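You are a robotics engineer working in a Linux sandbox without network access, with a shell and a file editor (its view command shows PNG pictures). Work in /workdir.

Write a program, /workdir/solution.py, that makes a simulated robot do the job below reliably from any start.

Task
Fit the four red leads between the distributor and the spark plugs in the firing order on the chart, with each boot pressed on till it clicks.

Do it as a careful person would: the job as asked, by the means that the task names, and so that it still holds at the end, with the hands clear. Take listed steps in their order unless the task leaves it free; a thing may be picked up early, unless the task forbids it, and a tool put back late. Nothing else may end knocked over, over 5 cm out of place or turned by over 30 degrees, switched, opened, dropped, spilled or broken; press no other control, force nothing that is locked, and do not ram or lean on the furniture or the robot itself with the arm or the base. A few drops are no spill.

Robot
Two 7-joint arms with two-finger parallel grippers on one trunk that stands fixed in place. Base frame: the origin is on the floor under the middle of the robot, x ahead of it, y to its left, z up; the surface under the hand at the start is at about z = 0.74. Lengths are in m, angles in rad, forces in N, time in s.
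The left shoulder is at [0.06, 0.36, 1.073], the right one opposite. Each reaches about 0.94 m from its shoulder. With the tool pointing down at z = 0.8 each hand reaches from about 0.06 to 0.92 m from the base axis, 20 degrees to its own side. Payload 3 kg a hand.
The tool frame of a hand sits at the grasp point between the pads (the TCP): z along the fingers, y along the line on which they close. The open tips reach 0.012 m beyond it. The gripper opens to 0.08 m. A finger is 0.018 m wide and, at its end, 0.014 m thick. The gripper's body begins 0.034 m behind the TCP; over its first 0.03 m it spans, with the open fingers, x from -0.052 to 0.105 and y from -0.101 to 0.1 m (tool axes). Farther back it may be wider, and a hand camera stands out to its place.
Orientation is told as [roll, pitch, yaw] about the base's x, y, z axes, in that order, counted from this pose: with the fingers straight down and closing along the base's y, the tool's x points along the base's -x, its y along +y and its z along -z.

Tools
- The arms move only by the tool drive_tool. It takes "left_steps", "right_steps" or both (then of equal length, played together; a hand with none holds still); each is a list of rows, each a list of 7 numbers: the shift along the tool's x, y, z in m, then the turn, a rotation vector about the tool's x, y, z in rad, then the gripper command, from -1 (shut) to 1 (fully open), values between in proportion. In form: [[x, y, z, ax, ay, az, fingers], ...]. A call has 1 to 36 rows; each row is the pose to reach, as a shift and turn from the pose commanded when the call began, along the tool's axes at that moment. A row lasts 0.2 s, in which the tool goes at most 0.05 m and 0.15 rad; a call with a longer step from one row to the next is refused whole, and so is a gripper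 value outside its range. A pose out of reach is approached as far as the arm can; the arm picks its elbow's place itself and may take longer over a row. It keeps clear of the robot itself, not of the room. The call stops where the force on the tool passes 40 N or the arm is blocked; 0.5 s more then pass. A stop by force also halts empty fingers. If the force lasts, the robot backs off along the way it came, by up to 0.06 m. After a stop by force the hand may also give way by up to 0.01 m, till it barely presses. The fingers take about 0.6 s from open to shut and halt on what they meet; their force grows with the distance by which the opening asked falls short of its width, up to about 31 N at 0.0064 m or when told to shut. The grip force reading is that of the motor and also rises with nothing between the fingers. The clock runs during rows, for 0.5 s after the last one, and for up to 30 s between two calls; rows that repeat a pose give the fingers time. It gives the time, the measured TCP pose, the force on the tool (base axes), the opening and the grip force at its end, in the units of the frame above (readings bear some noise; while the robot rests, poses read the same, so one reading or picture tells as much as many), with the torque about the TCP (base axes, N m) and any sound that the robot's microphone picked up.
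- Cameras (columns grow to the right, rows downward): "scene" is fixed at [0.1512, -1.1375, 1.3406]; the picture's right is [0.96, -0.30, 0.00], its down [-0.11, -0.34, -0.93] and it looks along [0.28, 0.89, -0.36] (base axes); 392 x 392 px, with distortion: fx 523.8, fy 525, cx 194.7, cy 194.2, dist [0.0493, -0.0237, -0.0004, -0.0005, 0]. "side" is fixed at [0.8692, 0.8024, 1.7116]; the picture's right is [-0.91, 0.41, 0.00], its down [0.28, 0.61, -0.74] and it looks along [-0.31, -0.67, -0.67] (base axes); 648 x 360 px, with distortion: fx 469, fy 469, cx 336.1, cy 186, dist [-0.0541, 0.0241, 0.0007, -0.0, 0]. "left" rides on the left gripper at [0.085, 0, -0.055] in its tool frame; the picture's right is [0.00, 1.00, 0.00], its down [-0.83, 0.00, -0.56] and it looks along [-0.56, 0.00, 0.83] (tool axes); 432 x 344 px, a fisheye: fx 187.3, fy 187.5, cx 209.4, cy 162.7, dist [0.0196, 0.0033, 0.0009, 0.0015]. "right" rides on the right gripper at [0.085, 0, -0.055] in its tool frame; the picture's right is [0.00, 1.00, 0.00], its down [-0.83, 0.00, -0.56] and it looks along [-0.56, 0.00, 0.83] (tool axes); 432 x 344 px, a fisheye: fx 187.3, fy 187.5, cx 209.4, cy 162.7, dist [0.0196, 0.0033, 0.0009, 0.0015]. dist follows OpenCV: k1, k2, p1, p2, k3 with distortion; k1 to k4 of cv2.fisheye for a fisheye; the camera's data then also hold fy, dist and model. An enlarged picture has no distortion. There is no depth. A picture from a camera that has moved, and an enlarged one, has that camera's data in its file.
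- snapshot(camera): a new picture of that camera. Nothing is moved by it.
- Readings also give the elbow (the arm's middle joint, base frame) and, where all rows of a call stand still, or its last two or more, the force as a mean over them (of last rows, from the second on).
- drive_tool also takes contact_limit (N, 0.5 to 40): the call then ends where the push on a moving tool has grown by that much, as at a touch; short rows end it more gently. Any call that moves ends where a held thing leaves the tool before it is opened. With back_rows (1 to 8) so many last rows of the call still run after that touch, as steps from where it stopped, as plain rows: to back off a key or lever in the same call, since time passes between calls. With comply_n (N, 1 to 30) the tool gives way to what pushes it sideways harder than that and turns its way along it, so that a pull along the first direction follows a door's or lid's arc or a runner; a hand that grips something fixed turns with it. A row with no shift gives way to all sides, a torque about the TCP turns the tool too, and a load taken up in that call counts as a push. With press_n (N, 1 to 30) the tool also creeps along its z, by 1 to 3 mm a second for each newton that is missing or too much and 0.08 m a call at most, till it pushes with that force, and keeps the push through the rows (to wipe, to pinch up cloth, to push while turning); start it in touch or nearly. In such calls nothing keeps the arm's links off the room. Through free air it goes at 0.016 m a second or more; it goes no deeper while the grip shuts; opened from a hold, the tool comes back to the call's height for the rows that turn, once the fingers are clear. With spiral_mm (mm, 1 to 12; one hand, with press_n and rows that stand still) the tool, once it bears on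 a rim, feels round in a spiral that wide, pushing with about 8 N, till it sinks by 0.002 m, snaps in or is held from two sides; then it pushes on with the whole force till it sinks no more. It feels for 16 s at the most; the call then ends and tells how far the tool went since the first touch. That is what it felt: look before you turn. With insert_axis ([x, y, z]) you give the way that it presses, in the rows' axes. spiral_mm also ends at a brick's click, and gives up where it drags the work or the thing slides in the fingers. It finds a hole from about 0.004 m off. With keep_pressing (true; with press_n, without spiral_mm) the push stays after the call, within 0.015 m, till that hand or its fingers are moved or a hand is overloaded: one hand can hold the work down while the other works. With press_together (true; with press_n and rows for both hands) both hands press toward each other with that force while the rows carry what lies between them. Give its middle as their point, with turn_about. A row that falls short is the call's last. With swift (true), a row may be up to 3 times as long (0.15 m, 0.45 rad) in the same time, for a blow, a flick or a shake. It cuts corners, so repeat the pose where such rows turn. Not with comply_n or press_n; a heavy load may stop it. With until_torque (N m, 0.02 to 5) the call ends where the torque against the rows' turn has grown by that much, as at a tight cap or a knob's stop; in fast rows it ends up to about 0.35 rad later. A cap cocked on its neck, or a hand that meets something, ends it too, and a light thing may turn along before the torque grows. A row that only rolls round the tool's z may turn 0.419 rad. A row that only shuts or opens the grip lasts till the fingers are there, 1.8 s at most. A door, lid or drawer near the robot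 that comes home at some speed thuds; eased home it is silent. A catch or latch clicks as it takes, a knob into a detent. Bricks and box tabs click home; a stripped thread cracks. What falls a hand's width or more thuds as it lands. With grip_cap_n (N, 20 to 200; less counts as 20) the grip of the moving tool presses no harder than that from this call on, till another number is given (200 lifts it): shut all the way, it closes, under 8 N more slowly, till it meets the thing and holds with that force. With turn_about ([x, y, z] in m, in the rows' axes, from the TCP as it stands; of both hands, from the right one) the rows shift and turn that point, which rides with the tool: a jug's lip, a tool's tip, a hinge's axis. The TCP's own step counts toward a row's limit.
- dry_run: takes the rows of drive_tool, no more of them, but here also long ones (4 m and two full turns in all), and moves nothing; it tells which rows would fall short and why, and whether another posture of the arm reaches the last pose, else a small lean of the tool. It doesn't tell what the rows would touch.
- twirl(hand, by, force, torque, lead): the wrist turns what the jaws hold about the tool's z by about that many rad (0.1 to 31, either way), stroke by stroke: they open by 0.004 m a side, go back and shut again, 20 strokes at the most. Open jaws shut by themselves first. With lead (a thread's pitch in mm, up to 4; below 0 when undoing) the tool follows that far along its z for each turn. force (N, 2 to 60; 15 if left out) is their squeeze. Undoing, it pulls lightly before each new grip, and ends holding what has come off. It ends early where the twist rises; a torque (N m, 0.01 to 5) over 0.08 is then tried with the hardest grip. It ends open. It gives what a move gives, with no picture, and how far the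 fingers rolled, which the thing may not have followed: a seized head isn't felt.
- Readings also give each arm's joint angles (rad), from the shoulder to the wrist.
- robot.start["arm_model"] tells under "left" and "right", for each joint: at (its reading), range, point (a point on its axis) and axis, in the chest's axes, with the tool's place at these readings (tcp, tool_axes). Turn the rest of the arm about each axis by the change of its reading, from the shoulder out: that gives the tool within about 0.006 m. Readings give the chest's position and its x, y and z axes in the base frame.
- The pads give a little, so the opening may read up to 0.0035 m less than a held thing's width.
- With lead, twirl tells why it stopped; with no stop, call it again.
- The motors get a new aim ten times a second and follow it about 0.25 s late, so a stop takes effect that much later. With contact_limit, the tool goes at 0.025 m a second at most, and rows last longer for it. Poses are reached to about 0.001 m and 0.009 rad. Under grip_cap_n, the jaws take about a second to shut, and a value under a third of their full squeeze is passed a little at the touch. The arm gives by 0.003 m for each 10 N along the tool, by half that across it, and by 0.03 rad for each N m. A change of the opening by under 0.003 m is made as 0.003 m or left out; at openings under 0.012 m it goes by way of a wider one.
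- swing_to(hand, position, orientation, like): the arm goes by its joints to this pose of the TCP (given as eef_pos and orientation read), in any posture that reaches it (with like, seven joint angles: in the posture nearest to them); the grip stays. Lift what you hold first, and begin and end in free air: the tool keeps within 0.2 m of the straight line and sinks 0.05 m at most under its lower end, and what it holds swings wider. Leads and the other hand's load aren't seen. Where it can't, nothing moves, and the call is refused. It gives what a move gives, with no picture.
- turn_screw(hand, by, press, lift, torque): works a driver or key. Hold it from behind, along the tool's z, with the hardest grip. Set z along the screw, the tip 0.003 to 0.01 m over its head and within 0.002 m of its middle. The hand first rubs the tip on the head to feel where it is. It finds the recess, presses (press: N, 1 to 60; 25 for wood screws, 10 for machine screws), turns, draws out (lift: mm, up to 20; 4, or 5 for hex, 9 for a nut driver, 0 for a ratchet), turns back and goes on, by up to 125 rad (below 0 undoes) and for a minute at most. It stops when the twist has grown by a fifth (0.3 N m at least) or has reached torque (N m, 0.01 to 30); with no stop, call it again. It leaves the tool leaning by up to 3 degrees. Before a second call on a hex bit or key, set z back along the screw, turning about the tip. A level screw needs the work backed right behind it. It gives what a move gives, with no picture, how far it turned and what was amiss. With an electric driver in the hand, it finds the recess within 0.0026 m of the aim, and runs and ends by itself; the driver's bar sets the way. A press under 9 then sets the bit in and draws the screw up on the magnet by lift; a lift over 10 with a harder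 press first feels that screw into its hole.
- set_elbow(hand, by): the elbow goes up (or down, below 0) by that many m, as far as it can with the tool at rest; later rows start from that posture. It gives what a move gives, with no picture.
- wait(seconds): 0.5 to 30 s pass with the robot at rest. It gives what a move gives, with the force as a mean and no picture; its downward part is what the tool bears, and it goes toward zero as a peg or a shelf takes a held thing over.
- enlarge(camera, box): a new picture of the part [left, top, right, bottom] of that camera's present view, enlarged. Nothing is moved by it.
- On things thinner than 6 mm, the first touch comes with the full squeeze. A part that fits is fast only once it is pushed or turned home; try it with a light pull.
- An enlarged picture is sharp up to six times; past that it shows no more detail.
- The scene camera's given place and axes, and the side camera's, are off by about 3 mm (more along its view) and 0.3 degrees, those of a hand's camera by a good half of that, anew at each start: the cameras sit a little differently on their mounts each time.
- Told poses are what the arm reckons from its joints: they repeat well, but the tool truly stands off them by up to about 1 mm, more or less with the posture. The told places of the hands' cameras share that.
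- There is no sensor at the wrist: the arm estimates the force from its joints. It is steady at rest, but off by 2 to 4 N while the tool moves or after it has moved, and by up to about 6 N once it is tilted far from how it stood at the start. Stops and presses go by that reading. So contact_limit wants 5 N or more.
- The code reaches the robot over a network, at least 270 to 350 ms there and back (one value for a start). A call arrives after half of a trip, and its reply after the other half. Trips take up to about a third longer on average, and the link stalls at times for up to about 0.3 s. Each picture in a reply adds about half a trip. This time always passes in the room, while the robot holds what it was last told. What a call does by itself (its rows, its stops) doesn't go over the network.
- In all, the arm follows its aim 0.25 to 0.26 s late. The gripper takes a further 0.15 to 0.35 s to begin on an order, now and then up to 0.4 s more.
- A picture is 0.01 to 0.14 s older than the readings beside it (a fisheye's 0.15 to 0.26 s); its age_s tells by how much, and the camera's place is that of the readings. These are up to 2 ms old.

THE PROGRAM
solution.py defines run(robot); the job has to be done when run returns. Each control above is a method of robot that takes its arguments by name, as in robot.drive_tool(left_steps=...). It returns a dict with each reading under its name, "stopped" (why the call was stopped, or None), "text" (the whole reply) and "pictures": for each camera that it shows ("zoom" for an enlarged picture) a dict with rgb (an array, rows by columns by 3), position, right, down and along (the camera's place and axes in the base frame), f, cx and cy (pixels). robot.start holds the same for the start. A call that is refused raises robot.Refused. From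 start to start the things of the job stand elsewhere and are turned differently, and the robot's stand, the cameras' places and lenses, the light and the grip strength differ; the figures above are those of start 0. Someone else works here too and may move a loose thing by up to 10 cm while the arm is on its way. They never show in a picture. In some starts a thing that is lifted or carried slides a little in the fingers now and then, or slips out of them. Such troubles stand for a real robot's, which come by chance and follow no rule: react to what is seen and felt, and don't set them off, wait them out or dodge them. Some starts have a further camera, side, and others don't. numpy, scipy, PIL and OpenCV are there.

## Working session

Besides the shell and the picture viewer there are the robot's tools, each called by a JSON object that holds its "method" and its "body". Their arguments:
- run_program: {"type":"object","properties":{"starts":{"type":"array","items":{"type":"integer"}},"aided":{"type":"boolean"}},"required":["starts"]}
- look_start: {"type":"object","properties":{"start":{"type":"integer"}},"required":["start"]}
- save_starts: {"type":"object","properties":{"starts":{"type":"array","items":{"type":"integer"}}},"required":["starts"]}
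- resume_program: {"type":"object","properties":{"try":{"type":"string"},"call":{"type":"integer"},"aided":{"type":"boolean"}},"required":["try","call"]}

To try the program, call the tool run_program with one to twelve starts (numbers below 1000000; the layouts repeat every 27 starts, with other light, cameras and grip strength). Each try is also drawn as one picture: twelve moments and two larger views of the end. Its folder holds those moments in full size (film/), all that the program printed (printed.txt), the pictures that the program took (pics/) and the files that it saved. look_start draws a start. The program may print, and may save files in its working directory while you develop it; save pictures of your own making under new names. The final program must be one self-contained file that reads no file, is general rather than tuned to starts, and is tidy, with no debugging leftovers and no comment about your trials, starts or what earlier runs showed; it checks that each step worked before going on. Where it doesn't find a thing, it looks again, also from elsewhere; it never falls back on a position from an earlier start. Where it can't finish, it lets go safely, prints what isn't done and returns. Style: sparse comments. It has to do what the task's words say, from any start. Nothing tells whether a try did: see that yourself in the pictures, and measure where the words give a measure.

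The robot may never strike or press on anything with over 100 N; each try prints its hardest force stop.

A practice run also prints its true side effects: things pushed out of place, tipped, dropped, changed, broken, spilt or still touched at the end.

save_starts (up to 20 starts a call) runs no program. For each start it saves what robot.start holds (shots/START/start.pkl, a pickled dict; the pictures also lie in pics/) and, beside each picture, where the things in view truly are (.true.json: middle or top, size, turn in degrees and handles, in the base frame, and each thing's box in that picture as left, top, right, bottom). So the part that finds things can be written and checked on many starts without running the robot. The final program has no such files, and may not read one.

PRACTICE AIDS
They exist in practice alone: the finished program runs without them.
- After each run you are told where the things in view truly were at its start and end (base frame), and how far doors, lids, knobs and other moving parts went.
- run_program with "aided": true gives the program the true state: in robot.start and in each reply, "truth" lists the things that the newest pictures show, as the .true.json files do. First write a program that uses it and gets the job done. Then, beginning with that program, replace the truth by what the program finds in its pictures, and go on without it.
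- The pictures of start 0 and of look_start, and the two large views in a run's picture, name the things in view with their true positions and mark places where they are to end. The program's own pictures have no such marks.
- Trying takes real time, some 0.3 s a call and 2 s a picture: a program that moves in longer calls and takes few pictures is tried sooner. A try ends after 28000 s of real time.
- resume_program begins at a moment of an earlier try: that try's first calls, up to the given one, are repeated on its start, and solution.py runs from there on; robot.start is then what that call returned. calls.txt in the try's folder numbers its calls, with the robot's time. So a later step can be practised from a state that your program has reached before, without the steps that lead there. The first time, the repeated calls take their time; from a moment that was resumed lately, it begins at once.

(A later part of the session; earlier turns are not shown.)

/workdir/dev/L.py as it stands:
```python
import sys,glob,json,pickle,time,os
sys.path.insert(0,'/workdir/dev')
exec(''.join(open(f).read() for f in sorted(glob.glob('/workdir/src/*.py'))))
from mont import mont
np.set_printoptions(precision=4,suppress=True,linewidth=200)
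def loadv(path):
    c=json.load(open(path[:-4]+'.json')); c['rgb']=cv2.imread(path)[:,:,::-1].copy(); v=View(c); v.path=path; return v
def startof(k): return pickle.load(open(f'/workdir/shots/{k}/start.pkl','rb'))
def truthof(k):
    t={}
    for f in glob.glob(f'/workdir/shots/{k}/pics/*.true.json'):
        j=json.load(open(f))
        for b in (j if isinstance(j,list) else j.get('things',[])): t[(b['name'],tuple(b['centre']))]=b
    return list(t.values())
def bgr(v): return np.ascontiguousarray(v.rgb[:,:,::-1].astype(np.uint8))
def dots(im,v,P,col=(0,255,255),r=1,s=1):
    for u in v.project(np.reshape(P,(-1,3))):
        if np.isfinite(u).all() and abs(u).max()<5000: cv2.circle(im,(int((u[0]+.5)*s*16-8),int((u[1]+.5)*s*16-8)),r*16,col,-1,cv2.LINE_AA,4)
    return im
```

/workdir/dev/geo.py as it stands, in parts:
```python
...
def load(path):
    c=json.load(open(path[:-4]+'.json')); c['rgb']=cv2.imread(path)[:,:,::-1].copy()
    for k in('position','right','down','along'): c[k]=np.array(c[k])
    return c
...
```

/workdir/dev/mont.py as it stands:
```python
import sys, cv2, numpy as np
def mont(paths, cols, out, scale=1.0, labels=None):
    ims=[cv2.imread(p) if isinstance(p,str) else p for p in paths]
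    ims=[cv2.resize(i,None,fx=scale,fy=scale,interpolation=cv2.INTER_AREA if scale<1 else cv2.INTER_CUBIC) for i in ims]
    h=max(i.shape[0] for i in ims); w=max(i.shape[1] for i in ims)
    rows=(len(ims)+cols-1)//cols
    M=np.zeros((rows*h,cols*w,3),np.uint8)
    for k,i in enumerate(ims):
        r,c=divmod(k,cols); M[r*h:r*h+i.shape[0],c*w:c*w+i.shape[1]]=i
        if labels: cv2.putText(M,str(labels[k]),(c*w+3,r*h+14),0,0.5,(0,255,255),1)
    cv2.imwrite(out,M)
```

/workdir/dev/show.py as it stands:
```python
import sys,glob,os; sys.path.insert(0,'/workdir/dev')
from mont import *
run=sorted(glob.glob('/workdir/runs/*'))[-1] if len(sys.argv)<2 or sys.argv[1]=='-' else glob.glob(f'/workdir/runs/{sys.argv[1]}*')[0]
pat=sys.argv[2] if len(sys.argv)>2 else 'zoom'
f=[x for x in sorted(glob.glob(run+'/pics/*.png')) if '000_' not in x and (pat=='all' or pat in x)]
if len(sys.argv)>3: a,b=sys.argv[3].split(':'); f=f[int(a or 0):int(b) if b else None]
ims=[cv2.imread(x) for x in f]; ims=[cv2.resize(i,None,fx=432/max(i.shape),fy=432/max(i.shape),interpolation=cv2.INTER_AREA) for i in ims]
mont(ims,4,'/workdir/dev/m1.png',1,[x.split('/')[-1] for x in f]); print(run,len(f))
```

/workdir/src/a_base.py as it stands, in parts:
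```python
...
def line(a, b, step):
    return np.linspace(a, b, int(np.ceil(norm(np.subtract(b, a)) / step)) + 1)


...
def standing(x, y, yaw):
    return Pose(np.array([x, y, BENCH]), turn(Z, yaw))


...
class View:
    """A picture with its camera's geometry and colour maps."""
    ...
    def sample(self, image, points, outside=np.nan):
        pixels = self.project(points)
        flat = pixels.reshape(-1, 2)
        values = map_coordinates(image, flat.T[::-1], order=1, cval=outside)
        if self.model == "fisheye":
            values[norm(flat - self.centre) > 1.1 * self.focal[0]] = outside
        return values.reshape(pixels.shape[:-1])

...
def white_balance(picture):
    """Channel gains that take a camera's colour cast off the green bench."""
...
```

{"method": "run_program", "body": {"starts": [0,1,2,3,6,7,12,13,16,19,20,21], "aided": true}}

```text
start 0: the program ran to its end; ended at 15 s after 16 calls; force stops 0; side effects: none; picture: runs/013_start0/film.png
truly, at the start (base frame, m): red plug lead middle [0.435, 0.021, 0.744]; lead boot middle [0.454, 0.192, 0.749], turned -8.0 degrees; lead boot middle [0.421, -0.15, 0.749], turned -105.0 degrees; red plug lead middle [0.454, -0.1, 0.744]; lead boot middle [0.473, 0.071, 0.749], turned 24.0 degrees; lead boot middle [0.432, -0.271, 0.749], turned 149.0 degrees; red plug lead middle [0.641, -0.094, 0.744]; lead boot middle [0.641, 0.078, 0.749], turned -5.0 degrees; lead boot middle [0.641, -0.266, 0.749], turned -8.0 degrees; red plug lead middle [0.683, -0.099, 0.744]; lead boot middle [0.685, 0.073, 0.749], turned -6.0 degrees; lead boot middle [0.68, -0.271, 0.749], turned -176.0 degrees; firing order chart middle [0.846, -0.145, 0.873], turned -95.0 degrees
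truly, at the end (base frame, m): red plug lead middle [0.435, 0.021, 0.744]; lead boot middle [0.454, 0.192, 0.749], turned -8.0 degrees; lead boot middle [0.421, -0.15, 0.749], turned -105.0 degrees; red plug lead middle [0.454, -0.1, 0.744]; lead boot middle [0.473, 0.071, 0.749], turned 24.0 degrees; lead boot middle [0.432, -0.271, 0.749], turned 149.0 degrees; red plug lead middle [0.641, -0.094, 0.744]; lead boot middle [0.641, 0.078, 0.749], turned -5.0 degrees; lead boot middle [0.641, -0.266, 0.749], turned -8.0 degrees; red plug lead middle [0.683, -0.099, 0.744]; lead boot middle [0.685, 0.073, 0.749], turned -6.0 degrees; lead boot middle [0.68, -0.271, 0.749], turned -176.0 degrees
True [ 0.54198333 -0.0455      0.00455625]

start 1: the program ran to its end; ended at 15 s after 16 calls; force stops 0; side effects: none; picture: runs/013_start1/film.png
truly, at the start (base frame, m): red plug lead middle [0.418, 0.011, 0.744]; lead boot middle [0.426, 0.183, 0.749], turned -7.0 degrees; lead boot middle [0.41, -0.161, 0.749], turned -10.0 degrees; red plug lead middle [0.446, -0.112, 0.744]; lead boot middle [0.452, 0.06, 0.749], turned -8.0 degrees; lead boot middle [0.44, -0.284, 0.749], turned -178.0 degrees; red plug lead middle [0.717, 0.003, 0.755]; lead boot middle [0.688, 0.169, 0.751], turned 15.0 degrees; lead boot middle [0.701, -0.166, 0.749], turned 169.0 degrees; red plug lead middle [0.676, -0.155, 0.748]; lead boot middle [0.714, 0.012, 0.749], turned -10.0 degrees; lead boot middle [0.62, -0.318, 0.75], turned 169.0 degrees; firing order chart middle [0.845, -0.083, 0.873], turned -91.0 degrees
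truly, at the end (base frame, m): red plug lead middle [0.418, 0.011, 0.744]; lead boot middle [0.426, 0.183, 0.749], turned -7.0 degrees; lead boot middle [0.41, -0.161, 0.749], turned -10.0 degrees; red plug lead middle [0.446, -0.112, 0.744]; lead boot middle [0.452, 0.06, 0.749], turned -8.0 degrees; lead boot middle [0.44, -0.284, 0.749], turned -178.0 degrees; red plug lead middle [0.717, 0.003, 0.755]; lead boot middle [0.688, 0.169, 0.751], turned 15.0 degrees; lead boot middle [0.701, -0.166, 0.749], turned 169.0 degrees; red plug lead middle [0.676, -0.155, 0.748]; lead boot middle [0.714, 0.012, 0.749], turned -10.0 degrees; lead boot middle [0.62, -0.318, 0.75], turned 169.0 degrees
True [ 5.33666667e-01 -4.90887500e-02  1.11022302e-16]

start 2: the program ran to its end; ended at 15 s after 16 calls; force stops 0; side effects: none; picture: runs/013_start2/film.png
truly, at the start (base frame, m): red plug lead middle [0.26, 0.132, 0.744]; lead boot middle [0.253, 0.304, 0.749], turned -2.0 degrees; lead boot middle [0.268, -0.04, 0.749], turned -5.0 degrees; red plug lead middle [0.295, 0.064, 0.744]; lead boot middle [0.284, 0.236, 0.749], turned -2.0 degrees; lead boot middle [0.306, -0.107, 0.749], turned -172.0 degrees; red plug lead middle [0.547, 0.039, 0.751]; lead boot middle [0.485, 0.199, 0.749], turned 23.0 degrees; lead boot middle [0.576, -0.129, 0.75], turned -175.0 degrees; red plug lead middle [0.519, -0.12, 0.744]; lead boot middle [0.589, 0.037, 0.749], turned 23.0 degrees; lead boot middle [0.463, -0.282, 0.749], turned 163.0 degrees; firing order chart middle [0.703, -0.014, 0.873], turned -96.0 degrees; brown mailer right lid wing middle [0.722, -0.442, 0.741], turned to 0.0 degrees (shut 90.0, open 0.0)
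truly, at the end (base frame, m): red plug lead middle [0.26, 0.132, 0.744]; lead boot middle [0.253, 0.304, 0.749], turned -2.0 degrees; lead boot middle [0.268, -0.04, 0.749], turned -5.0 degrees; red plug lead middle [0.295, 0.064, 0.744]; lead boot middle [0.284, 0.236, 0.749], turned -2.0 degrees; lead boot middle [0.306, -0.107, 0.749], turned -172.0 degrees; red plug lead middle [0.547, 0.039, 0.751]; lead boot middle [0.485, 0.199, 0.749], turned 23.0 degrees; lead boot middle [0.576, -0.129, 0.75], turned -175.0 degrees; red plug lead middle [0.519, -0.12, 0.744]; lead boot middle [0.589, 0.037, 0.749], turned 23.0 degrees; lead boot middle [0.463, -0.282, 0.749], turned 163.0 degrees; firing order chart middle [0.703, -0.014, 0.873], turned -96.0 degrees
truly, parts that move: brown mailer right lid wing turns from 90 (shut) to 0 (open) degrees: 0 at the start, 0 to 0 on the way, 0 at the end
True [ 0.3922575  -0.00908875 -0.0091125 ]

start 3: the program ran to its end; ended at 14 s after 16 calls; force stops 0; side effects: none; picture: runs/013_start3/film.png
truly, at the start (base frame, m): red plug lead middle [0.298, 0.088, 0.744]; lead boot middle [0.316, 0.259, 0.749], turned -7.0 degrees; lead boot middle [0.284, -0.083, 0.749], turned 0.0 degrees; red plug lead middle [0.271, -0.001, 0.744]; lead boot middle [0.289, 0.17, 0.749], turned 12.0 degrees; lead boot middle [0.254, -0.172, 0.749], turned 179.0 degrees; red plug lead middle [0.504, 0.113, 0.744]; lead boot middle [0.512, 0.285, 0.749], turned -7.0 degrees; lead boot middle [0.497, -0.059, 0.749], turned -10.0 degrees; red plug lead middle [0.565, 0.029, 0.744]; lead boot middle [0.567, 0.201, 0.749], turned -6.0 degrees; lead boot middle [0.563, -0.143, 0.749], turned -176.0 degrees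; firing order chart middle [0.716, 0.023, 0.873], turned -97.0 degrees; brown mailer right lid wing middle [0.722, -0.442, 0.741], turned to 0.0 degrees (shut 90.0, open 0.0); bearing shell carton middle [0.9, -0.25, 0.75], turned 176.0 degrees; brown mailer right back ear middle [0.821, -0.431, 0.741], turned to 0.0 degrees (shut 90.0, open 0.0)
truly, at the end (base frame, m): red plug lead middle [0.298, 0.088, 0.744]; lead boot middle [0.316, 0.259, 0.749], turned -7.0 degrees; lead boot middle [0.284, -0.083, 0.749], turned 0.0 degrees; red plug lead middle [0.271, -0.001, 0.744]; lead boot middle [0.289, 0.17, 0.749], turned 12.0 degrees; lead boot middle [0.254, -0.172, 0.749], turned 179.0 degrees; red plug lead middle [0.504, 0.113, 0.744]; lead boot middle [0.512, 0.285, 0.749], turned -7.0 degrees; lead boot middle [0.497, -0.059, 0.749], turned -10.0 degrees; red plug lead middle [0.565, 0.029, 0.744]; lead boot middle [0.567, 0.201, 0.749], turned -6.0 degrees; lead boot middle [0.563, -0.143, 0.749], turned -176.0 degrees; firing order chart middle [0.716, 0.023, 0.873], turned -97.0 degrees
truly, parts that move: brown mailer right lid wing turns from 90 (shut) to 0 (open) degrees: 0 at the start, 0 to 0 on the way, 0 at the end; brown mailer right back ear turns from 90 (shut) to 0 (open) degrees: 0 at the start, 0 to 0 on the way, 0 at the end
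True [ 0.396    -0.0045    0.010125]

start 6: the program ran to its end; ended at 16 s after 16 calls; force stops 0; side effects: none; picture: runs/013_start6/film.png
truly, at the start (base frame, m): red plug lead middle [0.463, 0.093, 0.744]; lead boot middle [0.451, 0.265, 0.749], turned 0.0 degrees; lead boot middle [0.475, -0.079, 0.749], turned -3.0 degrees; red plug lead middle [0.501, -0.027, 0.744]; lead boot middle [0.494, 0.145, 0.749], turned -3.0 degrees; lead boot middle [0.509, -0.198, 0.749], turned -173.0 degrees; red plug lead middle [0.721, 0.086, 0.744]; lead boot middle [0.743, 0.256, 0.749], turned -6.0 degrees; lead boot middle [0.692, -0.084, 0.749], turned -13.0 degrees; red plug lead middle [0.714, -0.132, 0.744]; lead boot middle [0.749, 0.037, 0.749], turned 26.0 degrees; lead boot middle [0.678, -0.3, 0.749], turned 160.0 degrees
truly, at the end (base frame, m): red plug lead middle [0.463, 0.093, 0.744]; lead boot middle [0.451, 0.265, 0.749], turned 0.0 degrees; lead boot middle [0.475, -0.079, 0.749], turned -3.0 degrees; red plug lead middle [0.501, -0.027, 0.744]; lead boot middle [0.494, 0.145, 0.749], turned -3.0 degrees; lead boot middle [0.509, -0.198, 0.749], turned -173.0 degrees; red plug lead middle [0.721, 0.086, 0.744]; lead boot middle [0.743, 0.256, 0.749], turned -6.0 degrees; lead boot middle [0.692, -0.084, 0.749], turned -13.0 degrees; red plug lead middle [0.714, -0.132, 0.744]; lead boot middle [0.749, 0.037, 0.749], turned 26.0 degrees; lead boot middle [0.678, -0.3, 0.749], turned 160.0 degrees; firing order chart middle [0.923, 0.073, 0.873], turned -88.0 degrees
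True [ 5.77274167e-01 -9.11250000e-04  1.11022302e-16]

start 7: the program ran to its end; ended at 15 s after 16 calls; force stops 0; side effects: none; picture: runs/013_start7/film.png
truly, at the start (base frame, m): red plug lead middle [0.44, 0.256, 0.742]; lead boot middle [0.53, 0.395, 0.708], turned -21.0 degrees; lead boot middle [0.339, 0.118, 0.74], turned 143.0 degrees; red plug lead middle [0.43, 0.054, 0.745]; lead boot middle [0.397, 0.223, 0.752], turned -18.0 degrees; lead boot middle [0.465, -0.115, 0.749], turned -168.0 degrees; red plug lead middle [0.676, 0.037, 0.744]; lead boot middle [0.679, 0.209, 0.749], turned -5.0 degrees; lead boot middle [0.674, -0.135, 0.749], turned -8.0 degrees; red plug lead middle [0.697, -0.034, 0.744]; lead boot middle [0.708, 0.138, 0.749], turned -9.0 degrees; lead boot middle [0.687, -0.206, 0.749], turned -179.0 degrees; firing order chart middle [0.851, -0.019, 0.873], turned -94.0 degrees
truly, at the end (base frame, m): red plug lead middle [0.44, 0.256, 0.742]; lead boot middle [0.53, 0.395, 0.708], turned -21.0 degrees; lead boot middle [0.339, 0.118, 0.74], turned 143.0 degrees; red plug lead middle [0.43, 0.054, 0.745]; lead boot middle [0.397, 0.223, 0.752], turned -18.0 degrees; lead boot middle [0.465, -0.115, 0.749], turned -168.0 degrees; red plug lead middle [0.676, 0.037, 0.744]; lead boot middle [0.679, 0.209, 0.749], turned -5.0 degrees; lead boot middle [0.674, -0.135, 0.749], turned -8.0 degrees; red plug lead middle [0.697, -0.034, 0.744]; lead boot middle [0.708, 0.138, 0.749], turned -9.0 degrees; lead boot middle [0.687, -0.206, 0.749], turned -179.0 degrees; firing order chart middle [0.851, -0.019, 0.873], turned -94.0 degrees
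True [ 0.53592417 -0.05046125 -0.010125  ]

start 12: the program ran to its end; ended at 15 s after 16 calls; force stops 0; side effects: none; picture: runs/013_start12/film.png
truly, at the start (base frame, m): red plug lead middle [0.402, -0.078, 0.744]; lead boot middle [0.408, 0.094, 0.749], turned -6.0 degrees; lead boot middle [0.397, -0.25, 0.749], turned -10.0 degrees; red plug lead middle [0.462, -0.149, 0.744]; lead boot middle [0.454, 0.023, 0.749], turned -3.0 degrees; lead boot middle [0.47, -0.321, 0.749], turned -173.0 degrees; red plug lead middle [0.722, -0.108, 0.748]; lead boot middle [0.655, 0.05, 0.749], turned -159.0 degrees; lead boot middle [0.804, -0.259, 0.75], turned 27.0 degrees; red plug lead middle [0.736, -0.203, 0.745]; lead boot middle [0.709, -0.034, 0.75], turned -169.0 degrees; lead boot middle [0.731, -0.372, 0.749], turned -12.0 degrees
truly, at the end (base frame, m): red plug lead middle [0.402, -0.078, 0.744]; lead boot middle [0.408, 0.094, 0.749], turned -6.0 degrees; lead boot middle [0.397, -0.25, 0.749], turned -10.0 degrees; red plug lead middle [0.462, -0.149, 0.744]; lead boot middle [0.454, 0.023, 0.749], turned -3.0 degrees; lead boot middle [0.47, -0.321, 0.749], turned -173.0 degrees; red plug lead middle [0.722, -0.108, 0.748]; lead boot middle [0.655, 0.05, 0.749], turned -159.0 degrees; lead boot middle [0.804, -0.259, 0.75], turned 27.0 degrees; red plug lead middle [0.736, -0.203, 0.745]; lead boot middle [0.709, -0.034, 0.75], turned -169.0 degrees; lead boot middle [0.731, -0.372, 0.749], turned -12.0 degrees; firing order chart middle [0.893, -0.006, 0.873], turned -95.0 degrees
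True [ 0.53501667 -0.047975   -0.010125  ]

start 13: the program ran to its end; ended at 15 s after 16 calls; force stops 0; side effects: none; picture: runs/013_start13/film.png
truly, at the start (base frame, m): red plug lead middle [0.419, 0.036, 0.744]; lead boot middle [0.43, 0.208, 0.749], turned 2.0 degrees; lead boot middle [0.408, -0.136, 0.749], turned 12.0 degrees; red plug lead middle [0.427, -0.084, 0.744]; lead boot middle [0.446, 0.087, 0.749], turned -4.0 degrees; lead boot middle [0.414, -0.256, 0.749], turned 162.0 degrees; red plug lead middle [0.664, -0.034, 0.744]; lead boot middle [0.663, 0.138, 0.749], turned -4.0 degrees; lead boot middle [0.665, -0.207, 0.749], turned -7.0 degrees; red plug lead middle [0.705, -0.18, 0.744]; lead boot middle [0.688, -0.009, 0.749], turned 0.0 degrees; lead boot middle [0.723, -0.352, 0.749], turned -170.0 degrees; firing order chart middle [0.866, 0.042, 0.873], turned -91.0 degrees
truly, at the end (base frame, m): red plug lead middle [0.419, 0.036, 0.744]; lead boot middle [0.43, 0.208, 0.749], turned 2.0 degrees; lead boot middle [0.408, -0.136, 0.749], turned 12.0 degrees; red plug lead middle [0.427, -0.084, 0.744]; lead boot middle [0.446, 0.087, 0.749], turned -4.0 degrees; lead boot middle [0.414, -0.256, 0.749], turned 162.0 degrees; red plug lead middle [0.664, -0.034, 0.744]; lead boot middle [0.663, 0.138, 0.749], turned -4.0 degrees; lead boot middle [0.665, -0.207, 0.749], turned -7.0 degrees; red plug lead middle [0.705, -0.18, 0.744]; lead boot middle [0.688, -0.009, 0.749], turned 0.0 degrees; lead boot middle [0.723, -0.352, 0.749], turned -170.0 degrees; firing order chart middle [0.866, 0.042, 0.873], turned -91.0 degrees
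True [ 0.53953167 -0.06011375 -0.00556875]

start 16: the program ran to its end; ended at 14 s after 16 calls; force stops 0; side effects: none; picture: runs/013_start16/film.png
truly, at the start (base frame, m): red plug lead middle [0.429, 0.058, 0.744]; lead boot middle [0.447, 0.228, 0.749], turned 2.0 degrees; lead boot middle [0.402, -0.112, 0.749], turned -7.0 degrees; red plug lead middle [0.45, -0.016, 0.744]; lead boot middle [0.472, 0.155, 0.749], turned 67.0 degrees; lead boot middle [0.431, -0.187, 0.749], turned 167.0 degrees; red plug lead middle [0.699, 0.032, 0.745]; lead boot middle [0.688, 0.204, 0.749], turned 0.0 degrees; lead boot middle [0.726, -0.137, 0.749], turned -167.0 degrees; red plug lead middle [0.668, -0.244, 0.744]; lead boot middle [0.683, -0.072, 0.749], turned 8.0 degrees; lead boot middle [0.658, -0.416, 0.749], turned 171.0 degrees; firing order chart middle [0.856, -0.019, 0.873], turned -95.0 degrees
truly, at the end (base frame, m): red plug lead middle [0.429, 0.058, 0.744]; lead boot middle [0.447, 0.228, 0.749], turned 2.0 degrees; lead boot middle [0.402, -0.112, 0.749], turned -7.0 degrees; red plug lead middle [0.45, -0.016, 0.744]; lead boot middle [0.472, 0.155, 0.749], turned 67.0 degrees; lead boot middle [0.431, -0.187, 0.749], turned 167.0 degrees; red plug lead middle [0.699, 0.032, 0.745]; lead boot middle [0.688, 0.204, 0.749], turned 0.0 degrees; lead boot middle [0.726, -0.137, 0.749], turned -167.0 degrees; red plug lead middle [0.668, -0.244, 0.744]; lead boot middle [0.683, -0.072, 0.749], turned 8.0 degrees; lead boot middle [0.658, -0.416, 0.749], turned 171.0 degrees; firing order chart middle [0.856, -0.019, 0.873], turned -95.0 degrees
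True [ 0.53801667 -0.04888625  0.00680625]

start 19: the program ran to its end; ended at 16 s after 16 calls; force stops 0; side effects: none; picture: runs/013_start19/film.png
truly, at the start (base frame, m): red plug lead middle [0.405, -0.088, 0.744]; lead boot middle [0.415, 0.084, 0.749], turned -8.0 degrees; lead boot middle [0.395, -0.259, 0.749], turned -11.0 degrees; red plug lead middle [0.454, -0.081, 0.744]; lead boot middle [0.454, 0.091, 0.749], turned -6.0 degrees; lead boot middle [0.454, -0.253, 0.749], turned -176.0 degrees; red plug lead middle [0.596, -0.093, 0.791]; lead boot middle [0.687, 0.046, 0.754], turned -22.0 degrees; lead boot middle [0.478, -0.214, 0.79], turned 127.0 degrees; red plug lead middle [0.69, -0.173, 0.744]; lead boot middle [0.728, -0.005, 0.749], turned 29.0 degrees; lead boot middle [0.646, -0.339, 0.749], turned 143.0 degrees; firing order chart middle [0.867, -0.09, 0.873], turned -94.0 degrees
truly, at the end (base frame, m): red plug lead middle [0.405, -0.088, 0.744]; lead boot middle [0.415, 0.084, 0.749], turned -8.0 degrees; lead boot middle [0.395, -0.259, 0.749], turned -11.0 degrees; red plug lead middle [0.454, -0.081, 0.744]; lead boot middle [0.454, 0.091, 0.749], turned -6.0 degrees; lead boot middle [0.454, -0.253, 0.749], turned -176.0 degrees; red plug lead middle [0.596, -0.093, 0.791]; lead boot middle [0.687, 0.046, 0.754], turned -22.0 degrees; lead boot middle [0.478, -0.214, 0.79], turned 127.0 degrees; red plug lead middle [0.69, -0.173, 0.744]; lead boot middle [0.728, -0.005, 0.749], turned 29.0 degrees; lead boot middle [0.646, -0.339, 0.749], turned 143.0 degrees
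True [ 5.38016667e-01 -5.00000000e-02  1.11022302e-16]

start 20: the program ran to its end; ended at 16 s after 16 calls; force stops 0; side effects: none; picture: runs/013_start20/film.png
truly, at the start (base frame, m): red plug lead middle [0.427, 0.082, 0.744]; lead boot middle [0.452, 0.252, 0.749], turned -13.0 degrees; lead boot middle [0.403, -0.088, 0.749], turned -16.0 degrees; red plug lead middle [0.43, -0.08, 0.744]; lead boot middle [0.445, 0.092, 0.749], turned -11.0 degrees; lead boot middle [0.415, -0.251, 0.749], turned 179.0 degrees; red plug lead middle [0.654, -0.074, 0.744]; lead boot middle [0.654, 0.098, 0.749], turned -4.0 degrees; lead boot middle [0.655, -0.246, 0.749], turned -8.0 degrees; red plug lead middle [0.695, -0.091, 0.744]; lead boot middle [0.697, 0.081, 0.749], turned -6.0 degrees; lead boot middle [0.694, -0.263, 0.749], turned -176.0 degrees; firing order chart middle [0.882, 0.011, 0.873], turned -105.0 degrees
truly, at the end (base frame, m): red plug lead middle [0.427, 0.082, 0.744]; lead boot middle [0.452, 0.252, 0.749], turned -13.0 degrees; lead boot middle [0.403, -0.088, 0.749], turned -16.0 degrees; red plug lead middle [0.43, -0.08, 0.744]; lead boot middle [0.445, 0.092, 0.749], turned -11.0 degrees; lead boot middle [0.415, -0.251, 0.749], turned 179.0 degrees; red plug lead middle [0.654, -0.074, 0.744]; lead boot middle [0.654, 0.098, 0.749], turned -4.0 degrees; lead boot middle [0.655, -0.246, 0.749], turned -8.0 degrees; red plug lead middle [0.695, -0.091, 0.744]; lead boot middle [0.697, 0.081, 0.749], turned -6.0 degrees; lead boot middle [0.694, -0.263, 0.749], turned -176.0 degrees; firing order chart middle [0.882, 0.011, 0.873], turned -105.0 degrees
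True [ 0.53740917 -0.047975   -0.00230625]

start 21: the program ran to its end; ended at 14 s after 16 calls; force stops 0; side effects: none; picture: runs/013_start21/film.png
truly, at the start (base frame, m): red plug lead middle [0.45, 0.02, 0.744]; lead boot middle [0.42, 0.189, 0.749], turned 9.0 degrees; lead boot middle [0.469, -0.151, 0.749], turned 0.0 degrees; red plug lead middle [0.427, -0.087, 0.747]; lead boot middle [0.461, 0.082, 0.75], turned -100.0 degrees; lead boot middle [0.39, -0.255, 0.75], turned -102.0 degrees; red plug lead middle [0.653, -0.092, 0.744]; lead boot middle [0.653, 0.08, 0.749], turned -5.0 degrees; lead boot middle [0.654, -0.264, 0.749], turned -8.0 degrees; red plug lead middle [0.719, -0.015, 0.744]; lead boot middle [0.722, 0.157, 0.749], turned -7.0 degrees; lead boot middle [0.716, -0.187, 0.749], turned -177.0 degrees
truly, at the end (base frame, m): red plug lead middle [0.45, 0.02, 0.744]; lead boot middle [0.42, 0.189, 0.749], turned 9.0 degrees; lead boot middle [0.469, -0.151, 0.749], turned 0.0 degrees; red plug lead middle [0.427, -0.087, 0.747]; lead boot middle [0.461, 0.082, 0.75], turned -100.0 degrees; lead boot middle [0.39, -0.255, 0.75], turned -102.0 degrees; red plug lead middle [0.653, -0.092, 0.744]; lead boot middle [0.653, 0.08, 0.749], turned -5.0 degrees; lead boot middle [0.654, -0.264, 0.749], turned -8.0 degrees; red plug lead middle [0.719, -0.015, 0.744]; lead boot middle [0.722, 0.157, 0.749], turned -7.0 degrees; lead boot middle [0.716, -0.187, 0.749], turned -177.0 degrees
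True [ 0.53740917 -0.052025   -0.0275    ]
```

```bash
cd /workdir; python3 dev/show.py 013_start12 all 0:12; ls runs/013_start12 runs/013_start12/pics | tr '\n' ' '
```

```text
/workdir/runs/013_start12 12
runs/013_start12: calls.txt film film.png pics printed.txt solution.py  runs/013_start12/pics: 000_left.json 000_left.png 000_right.json 000_right.png 000_scene.json 000_scene.png 000_side.json 000_side.png 002_left.json 002_left.png 003_right.json 003_right.png 004_zoom.json 004_zoom.png 005_zoom.json 005_zoom.png 006_zoom.json 006_zoom.png 007_zoom.json 007_zoom.png 010_left.json 010_left.png 011_zoom.json 011_zoom.png 013_right.json 013_right.png 014_zoom.json 014_zoom.png 016_left.json 016_left.png 017_right.json 017_right.png 018_scene.json 018_scene.png 
```

View /workdir/dev/m1.png

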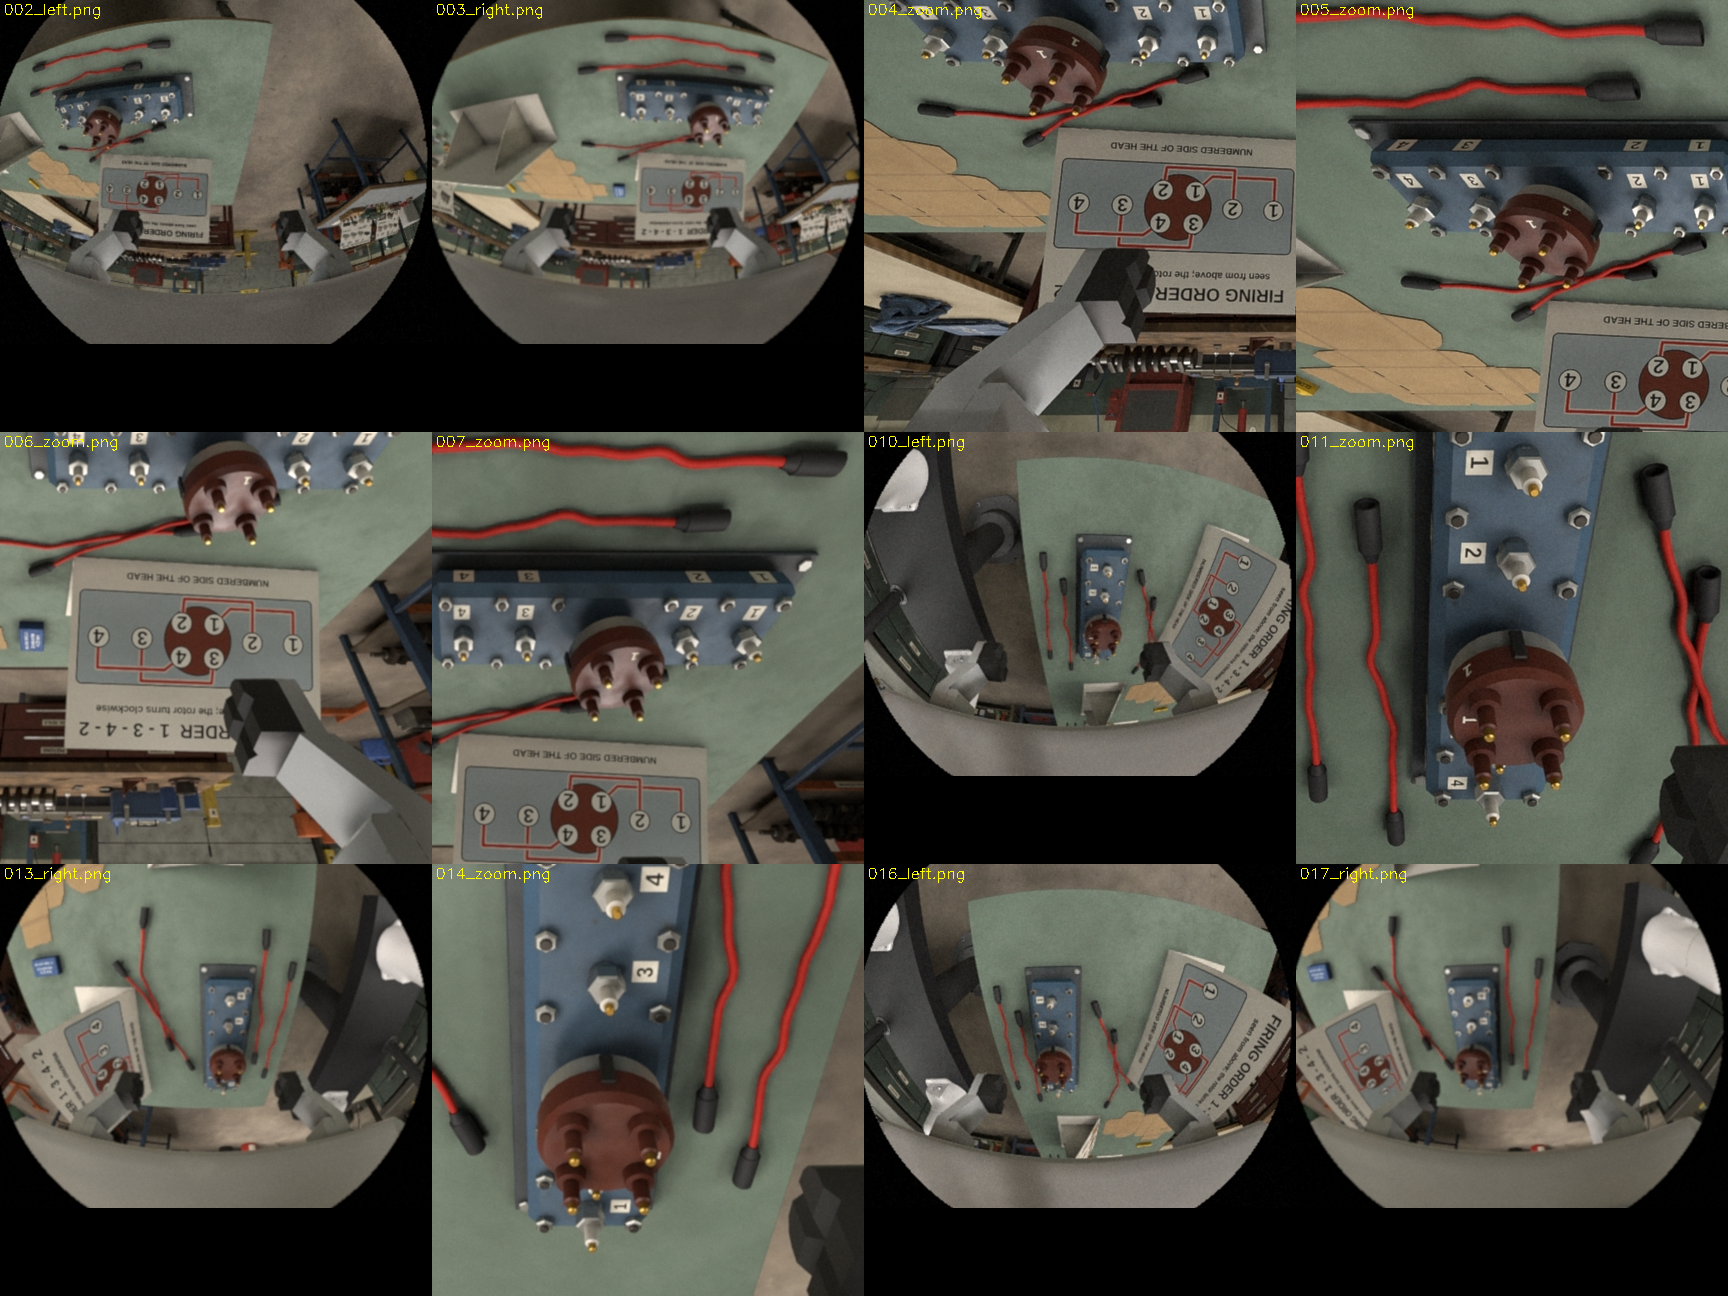

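```bash
cd /workdir/dev; cat >> L.py <<'E'
def runviews(run):
    d=glob.glob(f'/workdir/runs/{run}')[0]+'/pics/'
    P={}
    for f in sorted(glob.glob(d+'*.png')):
        if not os.path.exists(f[:-4]+'.json'): continue
        c=json.load(open(f[:-4]+'.json')); c['rgb']=cv2.imread(f)[:,:,::-1].copy(); P[os.path.basename(f)[:-4]]=c
    G={n:white_balance(P['000_'+n]) for n in ('left','right','scene','side') if '000_'+n in P}
    out={}
    for n,c in P.items():
        cam=n[4:] if n[4:]!='zoom' else c.get('camera',c.get('of'))
        out[n]=View(c,G.get(cam,(G['left']+G['right'])/2)); out[n].name=n
    return out
E
cat ../runs/013_start12/pics/004_zoom.json; cat > t3.py <<'E'
from L import *
ims=[]
for k in (0,2,13):
    V=runviews(f'013_start{k}'); c=[b for b in truthof(k) if 'chart' in b['name']][0]
    S=standing(*c['centre'][:2],np.radians(c['yaw']+90))
    sl=np.radians(70)
    u,v=np.meshgrid(np.arange(0.23,-0.23,-0.001),np.arange(0.30,-0.02,-0.001))
    P=S.out(np.stack([-0.0965+v*np.cos(sl),u,v*np.sin(sl)],-1))
    for n in ('004_zoom','006_zoom','000_right'):
        w=V[n]; im=np.nan_to_num(np.dstack([w.sample(w.rgb[:,:,i],P) for i in (2,1,0)])).astype(np.uint8)
        for x in range(30,460,100): cv2.line(im,(x,0),(x,320),(0,255,255),1)
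        for y in range(0,320,100): cv2.line(im,(0,y),(460,y),(0,255,255),1)
        ims.append(im)
mont(ims,3,'m1.png',1.25)
E
python3 t3.py
```

```text
{"position": [0.2808, 0.1993, 1.1424], "right": [-0.001, 1.0, 0.0029], "down": [0.5858, -0.0017, 0.8105], "along": [0.8105, 0.0025, -0.5858], "f": 370.2, "cx": 432.6, "cy": 146.2, "age_s": 0.221}
```

View /workdir/dev/m1.png

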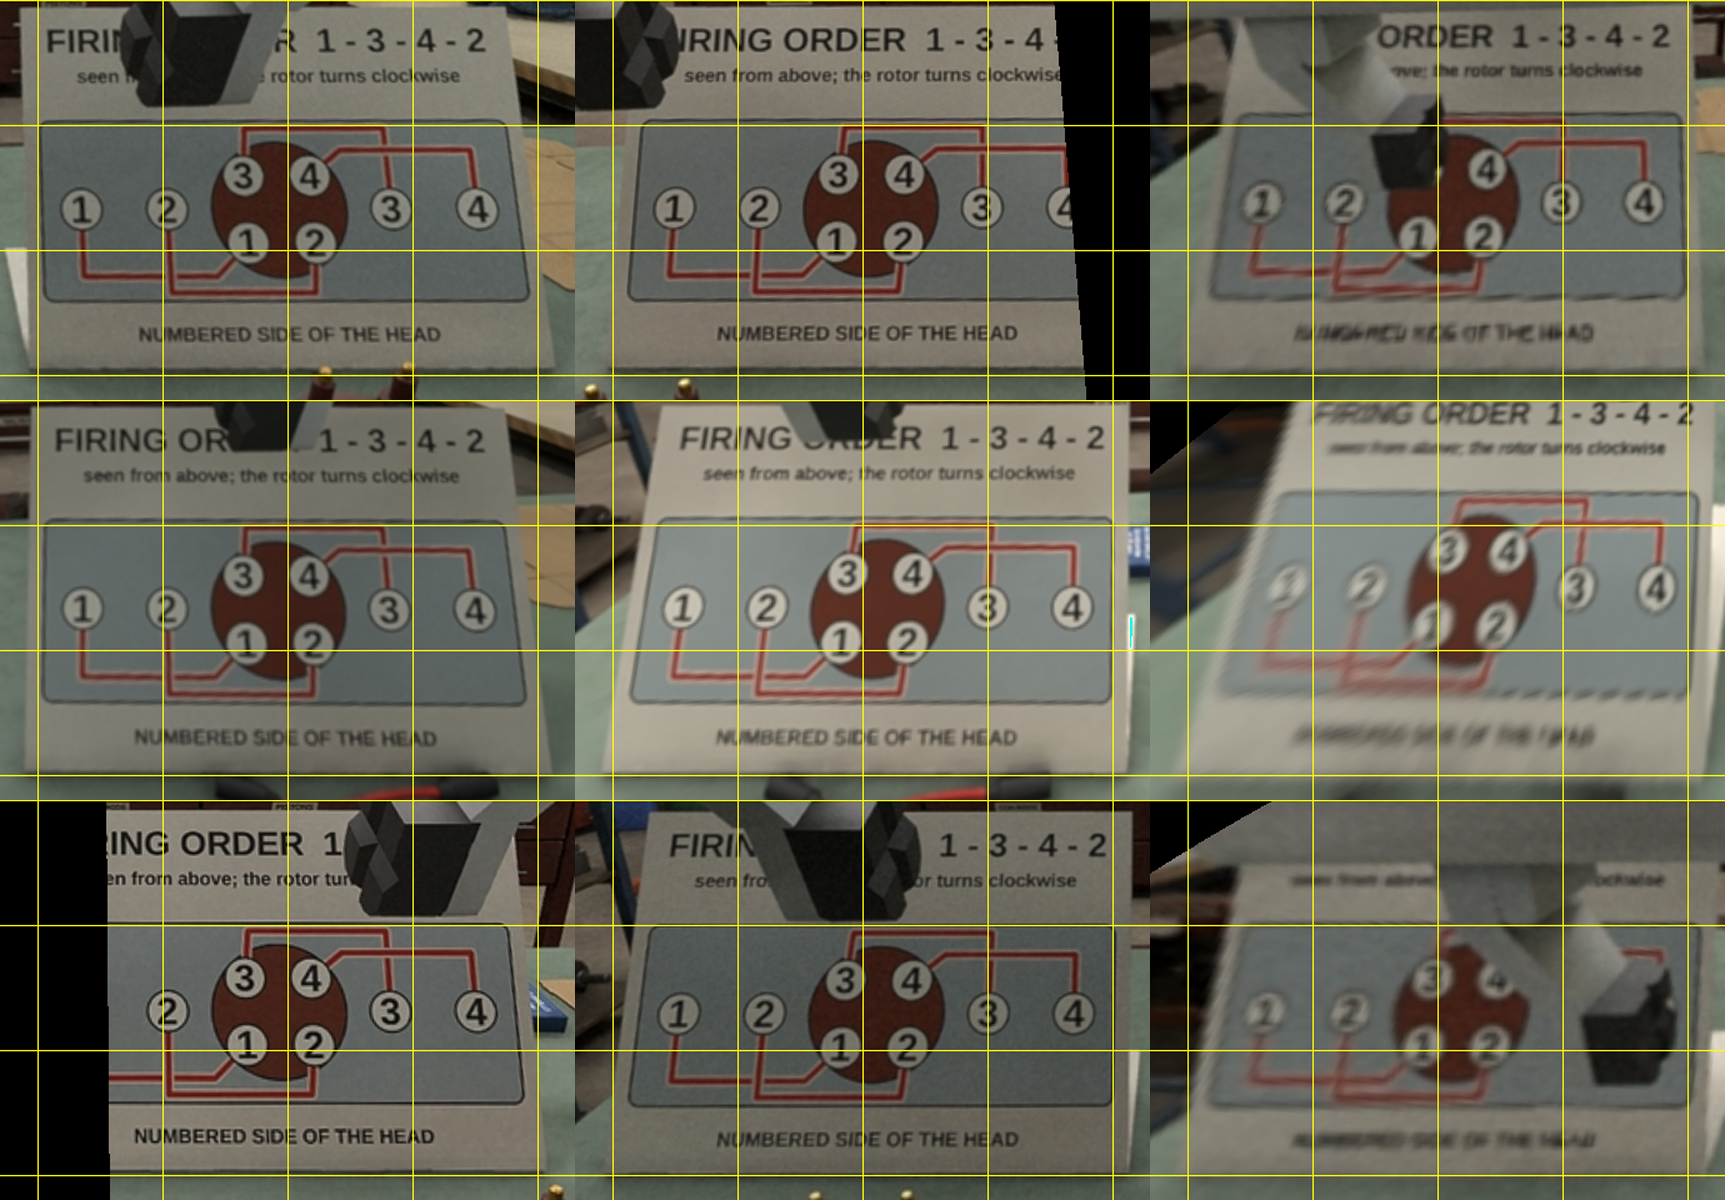

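```bash
cd /workdir/dev; cat > t3.py <<'E'
from L import *
from scipy import ndimage as ndi
acc=[]
for k in (0,1,2,3,7,13,16,19,20):
    V=runviews(f'013_start{k}'); c=[b for b in truthof(k) if 'chart' in b['name']][0]
    S=standing(*c['centre'][:2],np.radians(c['yaw']+90))
    sl=np.radians(63)
    u,v=np.meshgrid(np.arange(0.23,-0.23,-0.001),np.arange(0.30,-0.02,-0.001))
    P=S.out(np.stack([-0.0965+v*np.cos(sl),u,v*np.sin(sl)],-1))
    for n in ('004_zoom','006_zoom'):
        w=V[n]; im=np.dstack([w.sample(w.rgb[:,:,i],P) for i in (2,1,0)]); acc.append(im/np.nanmedian(im)*130)
m=np.nan_to_num(np.nanmedian(acc,0)).clip(0,255).astype(np.uint8)
im=cv2.resize(m,None,fx=2,fy=2)
for x in range(60,920,100): cv2.line(im,(x,0),(x,640),(0,255,255),1)
for y in range(0,640,100): cv2.line(im,(0,y),(920,y),(0,255,255),1)
cv2.imwrite('m1.png',im)
g=m[:,:,2].astype(float); lab,n=ndi.label(ndi.binary_fill_holes((g>135)&(m[:,:,0]>110)&(v>0.08)&(v<0.2)))
for i in range(1,n+1):
    s=lab==i
    if 400<s.sum()<1200: print(u[s].mean().round(4),v[s].mean().round(4),np.sqrt(s.sum()/np.pi).round(1))
print(m[170,50,::-1],m[165,230,::-1],m[280,50,::-1])
E
python3 t3.py 2>&1 | grep -v Warn
```

```text
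-0.0814 0.1848 15.9
0.0267 0.157 15.6
-0.0283 0.157 15.6
0.1611 0.1296 15.3
0.0907 0.1302 13.5
-0.0932 0.1298 15.4
-0.1636 0.1297 15.5
0.0262 0.1021 15.8
-0.0287 0.1022 15.7
[117 122 117] [88 44 31] [168 161 145]
```

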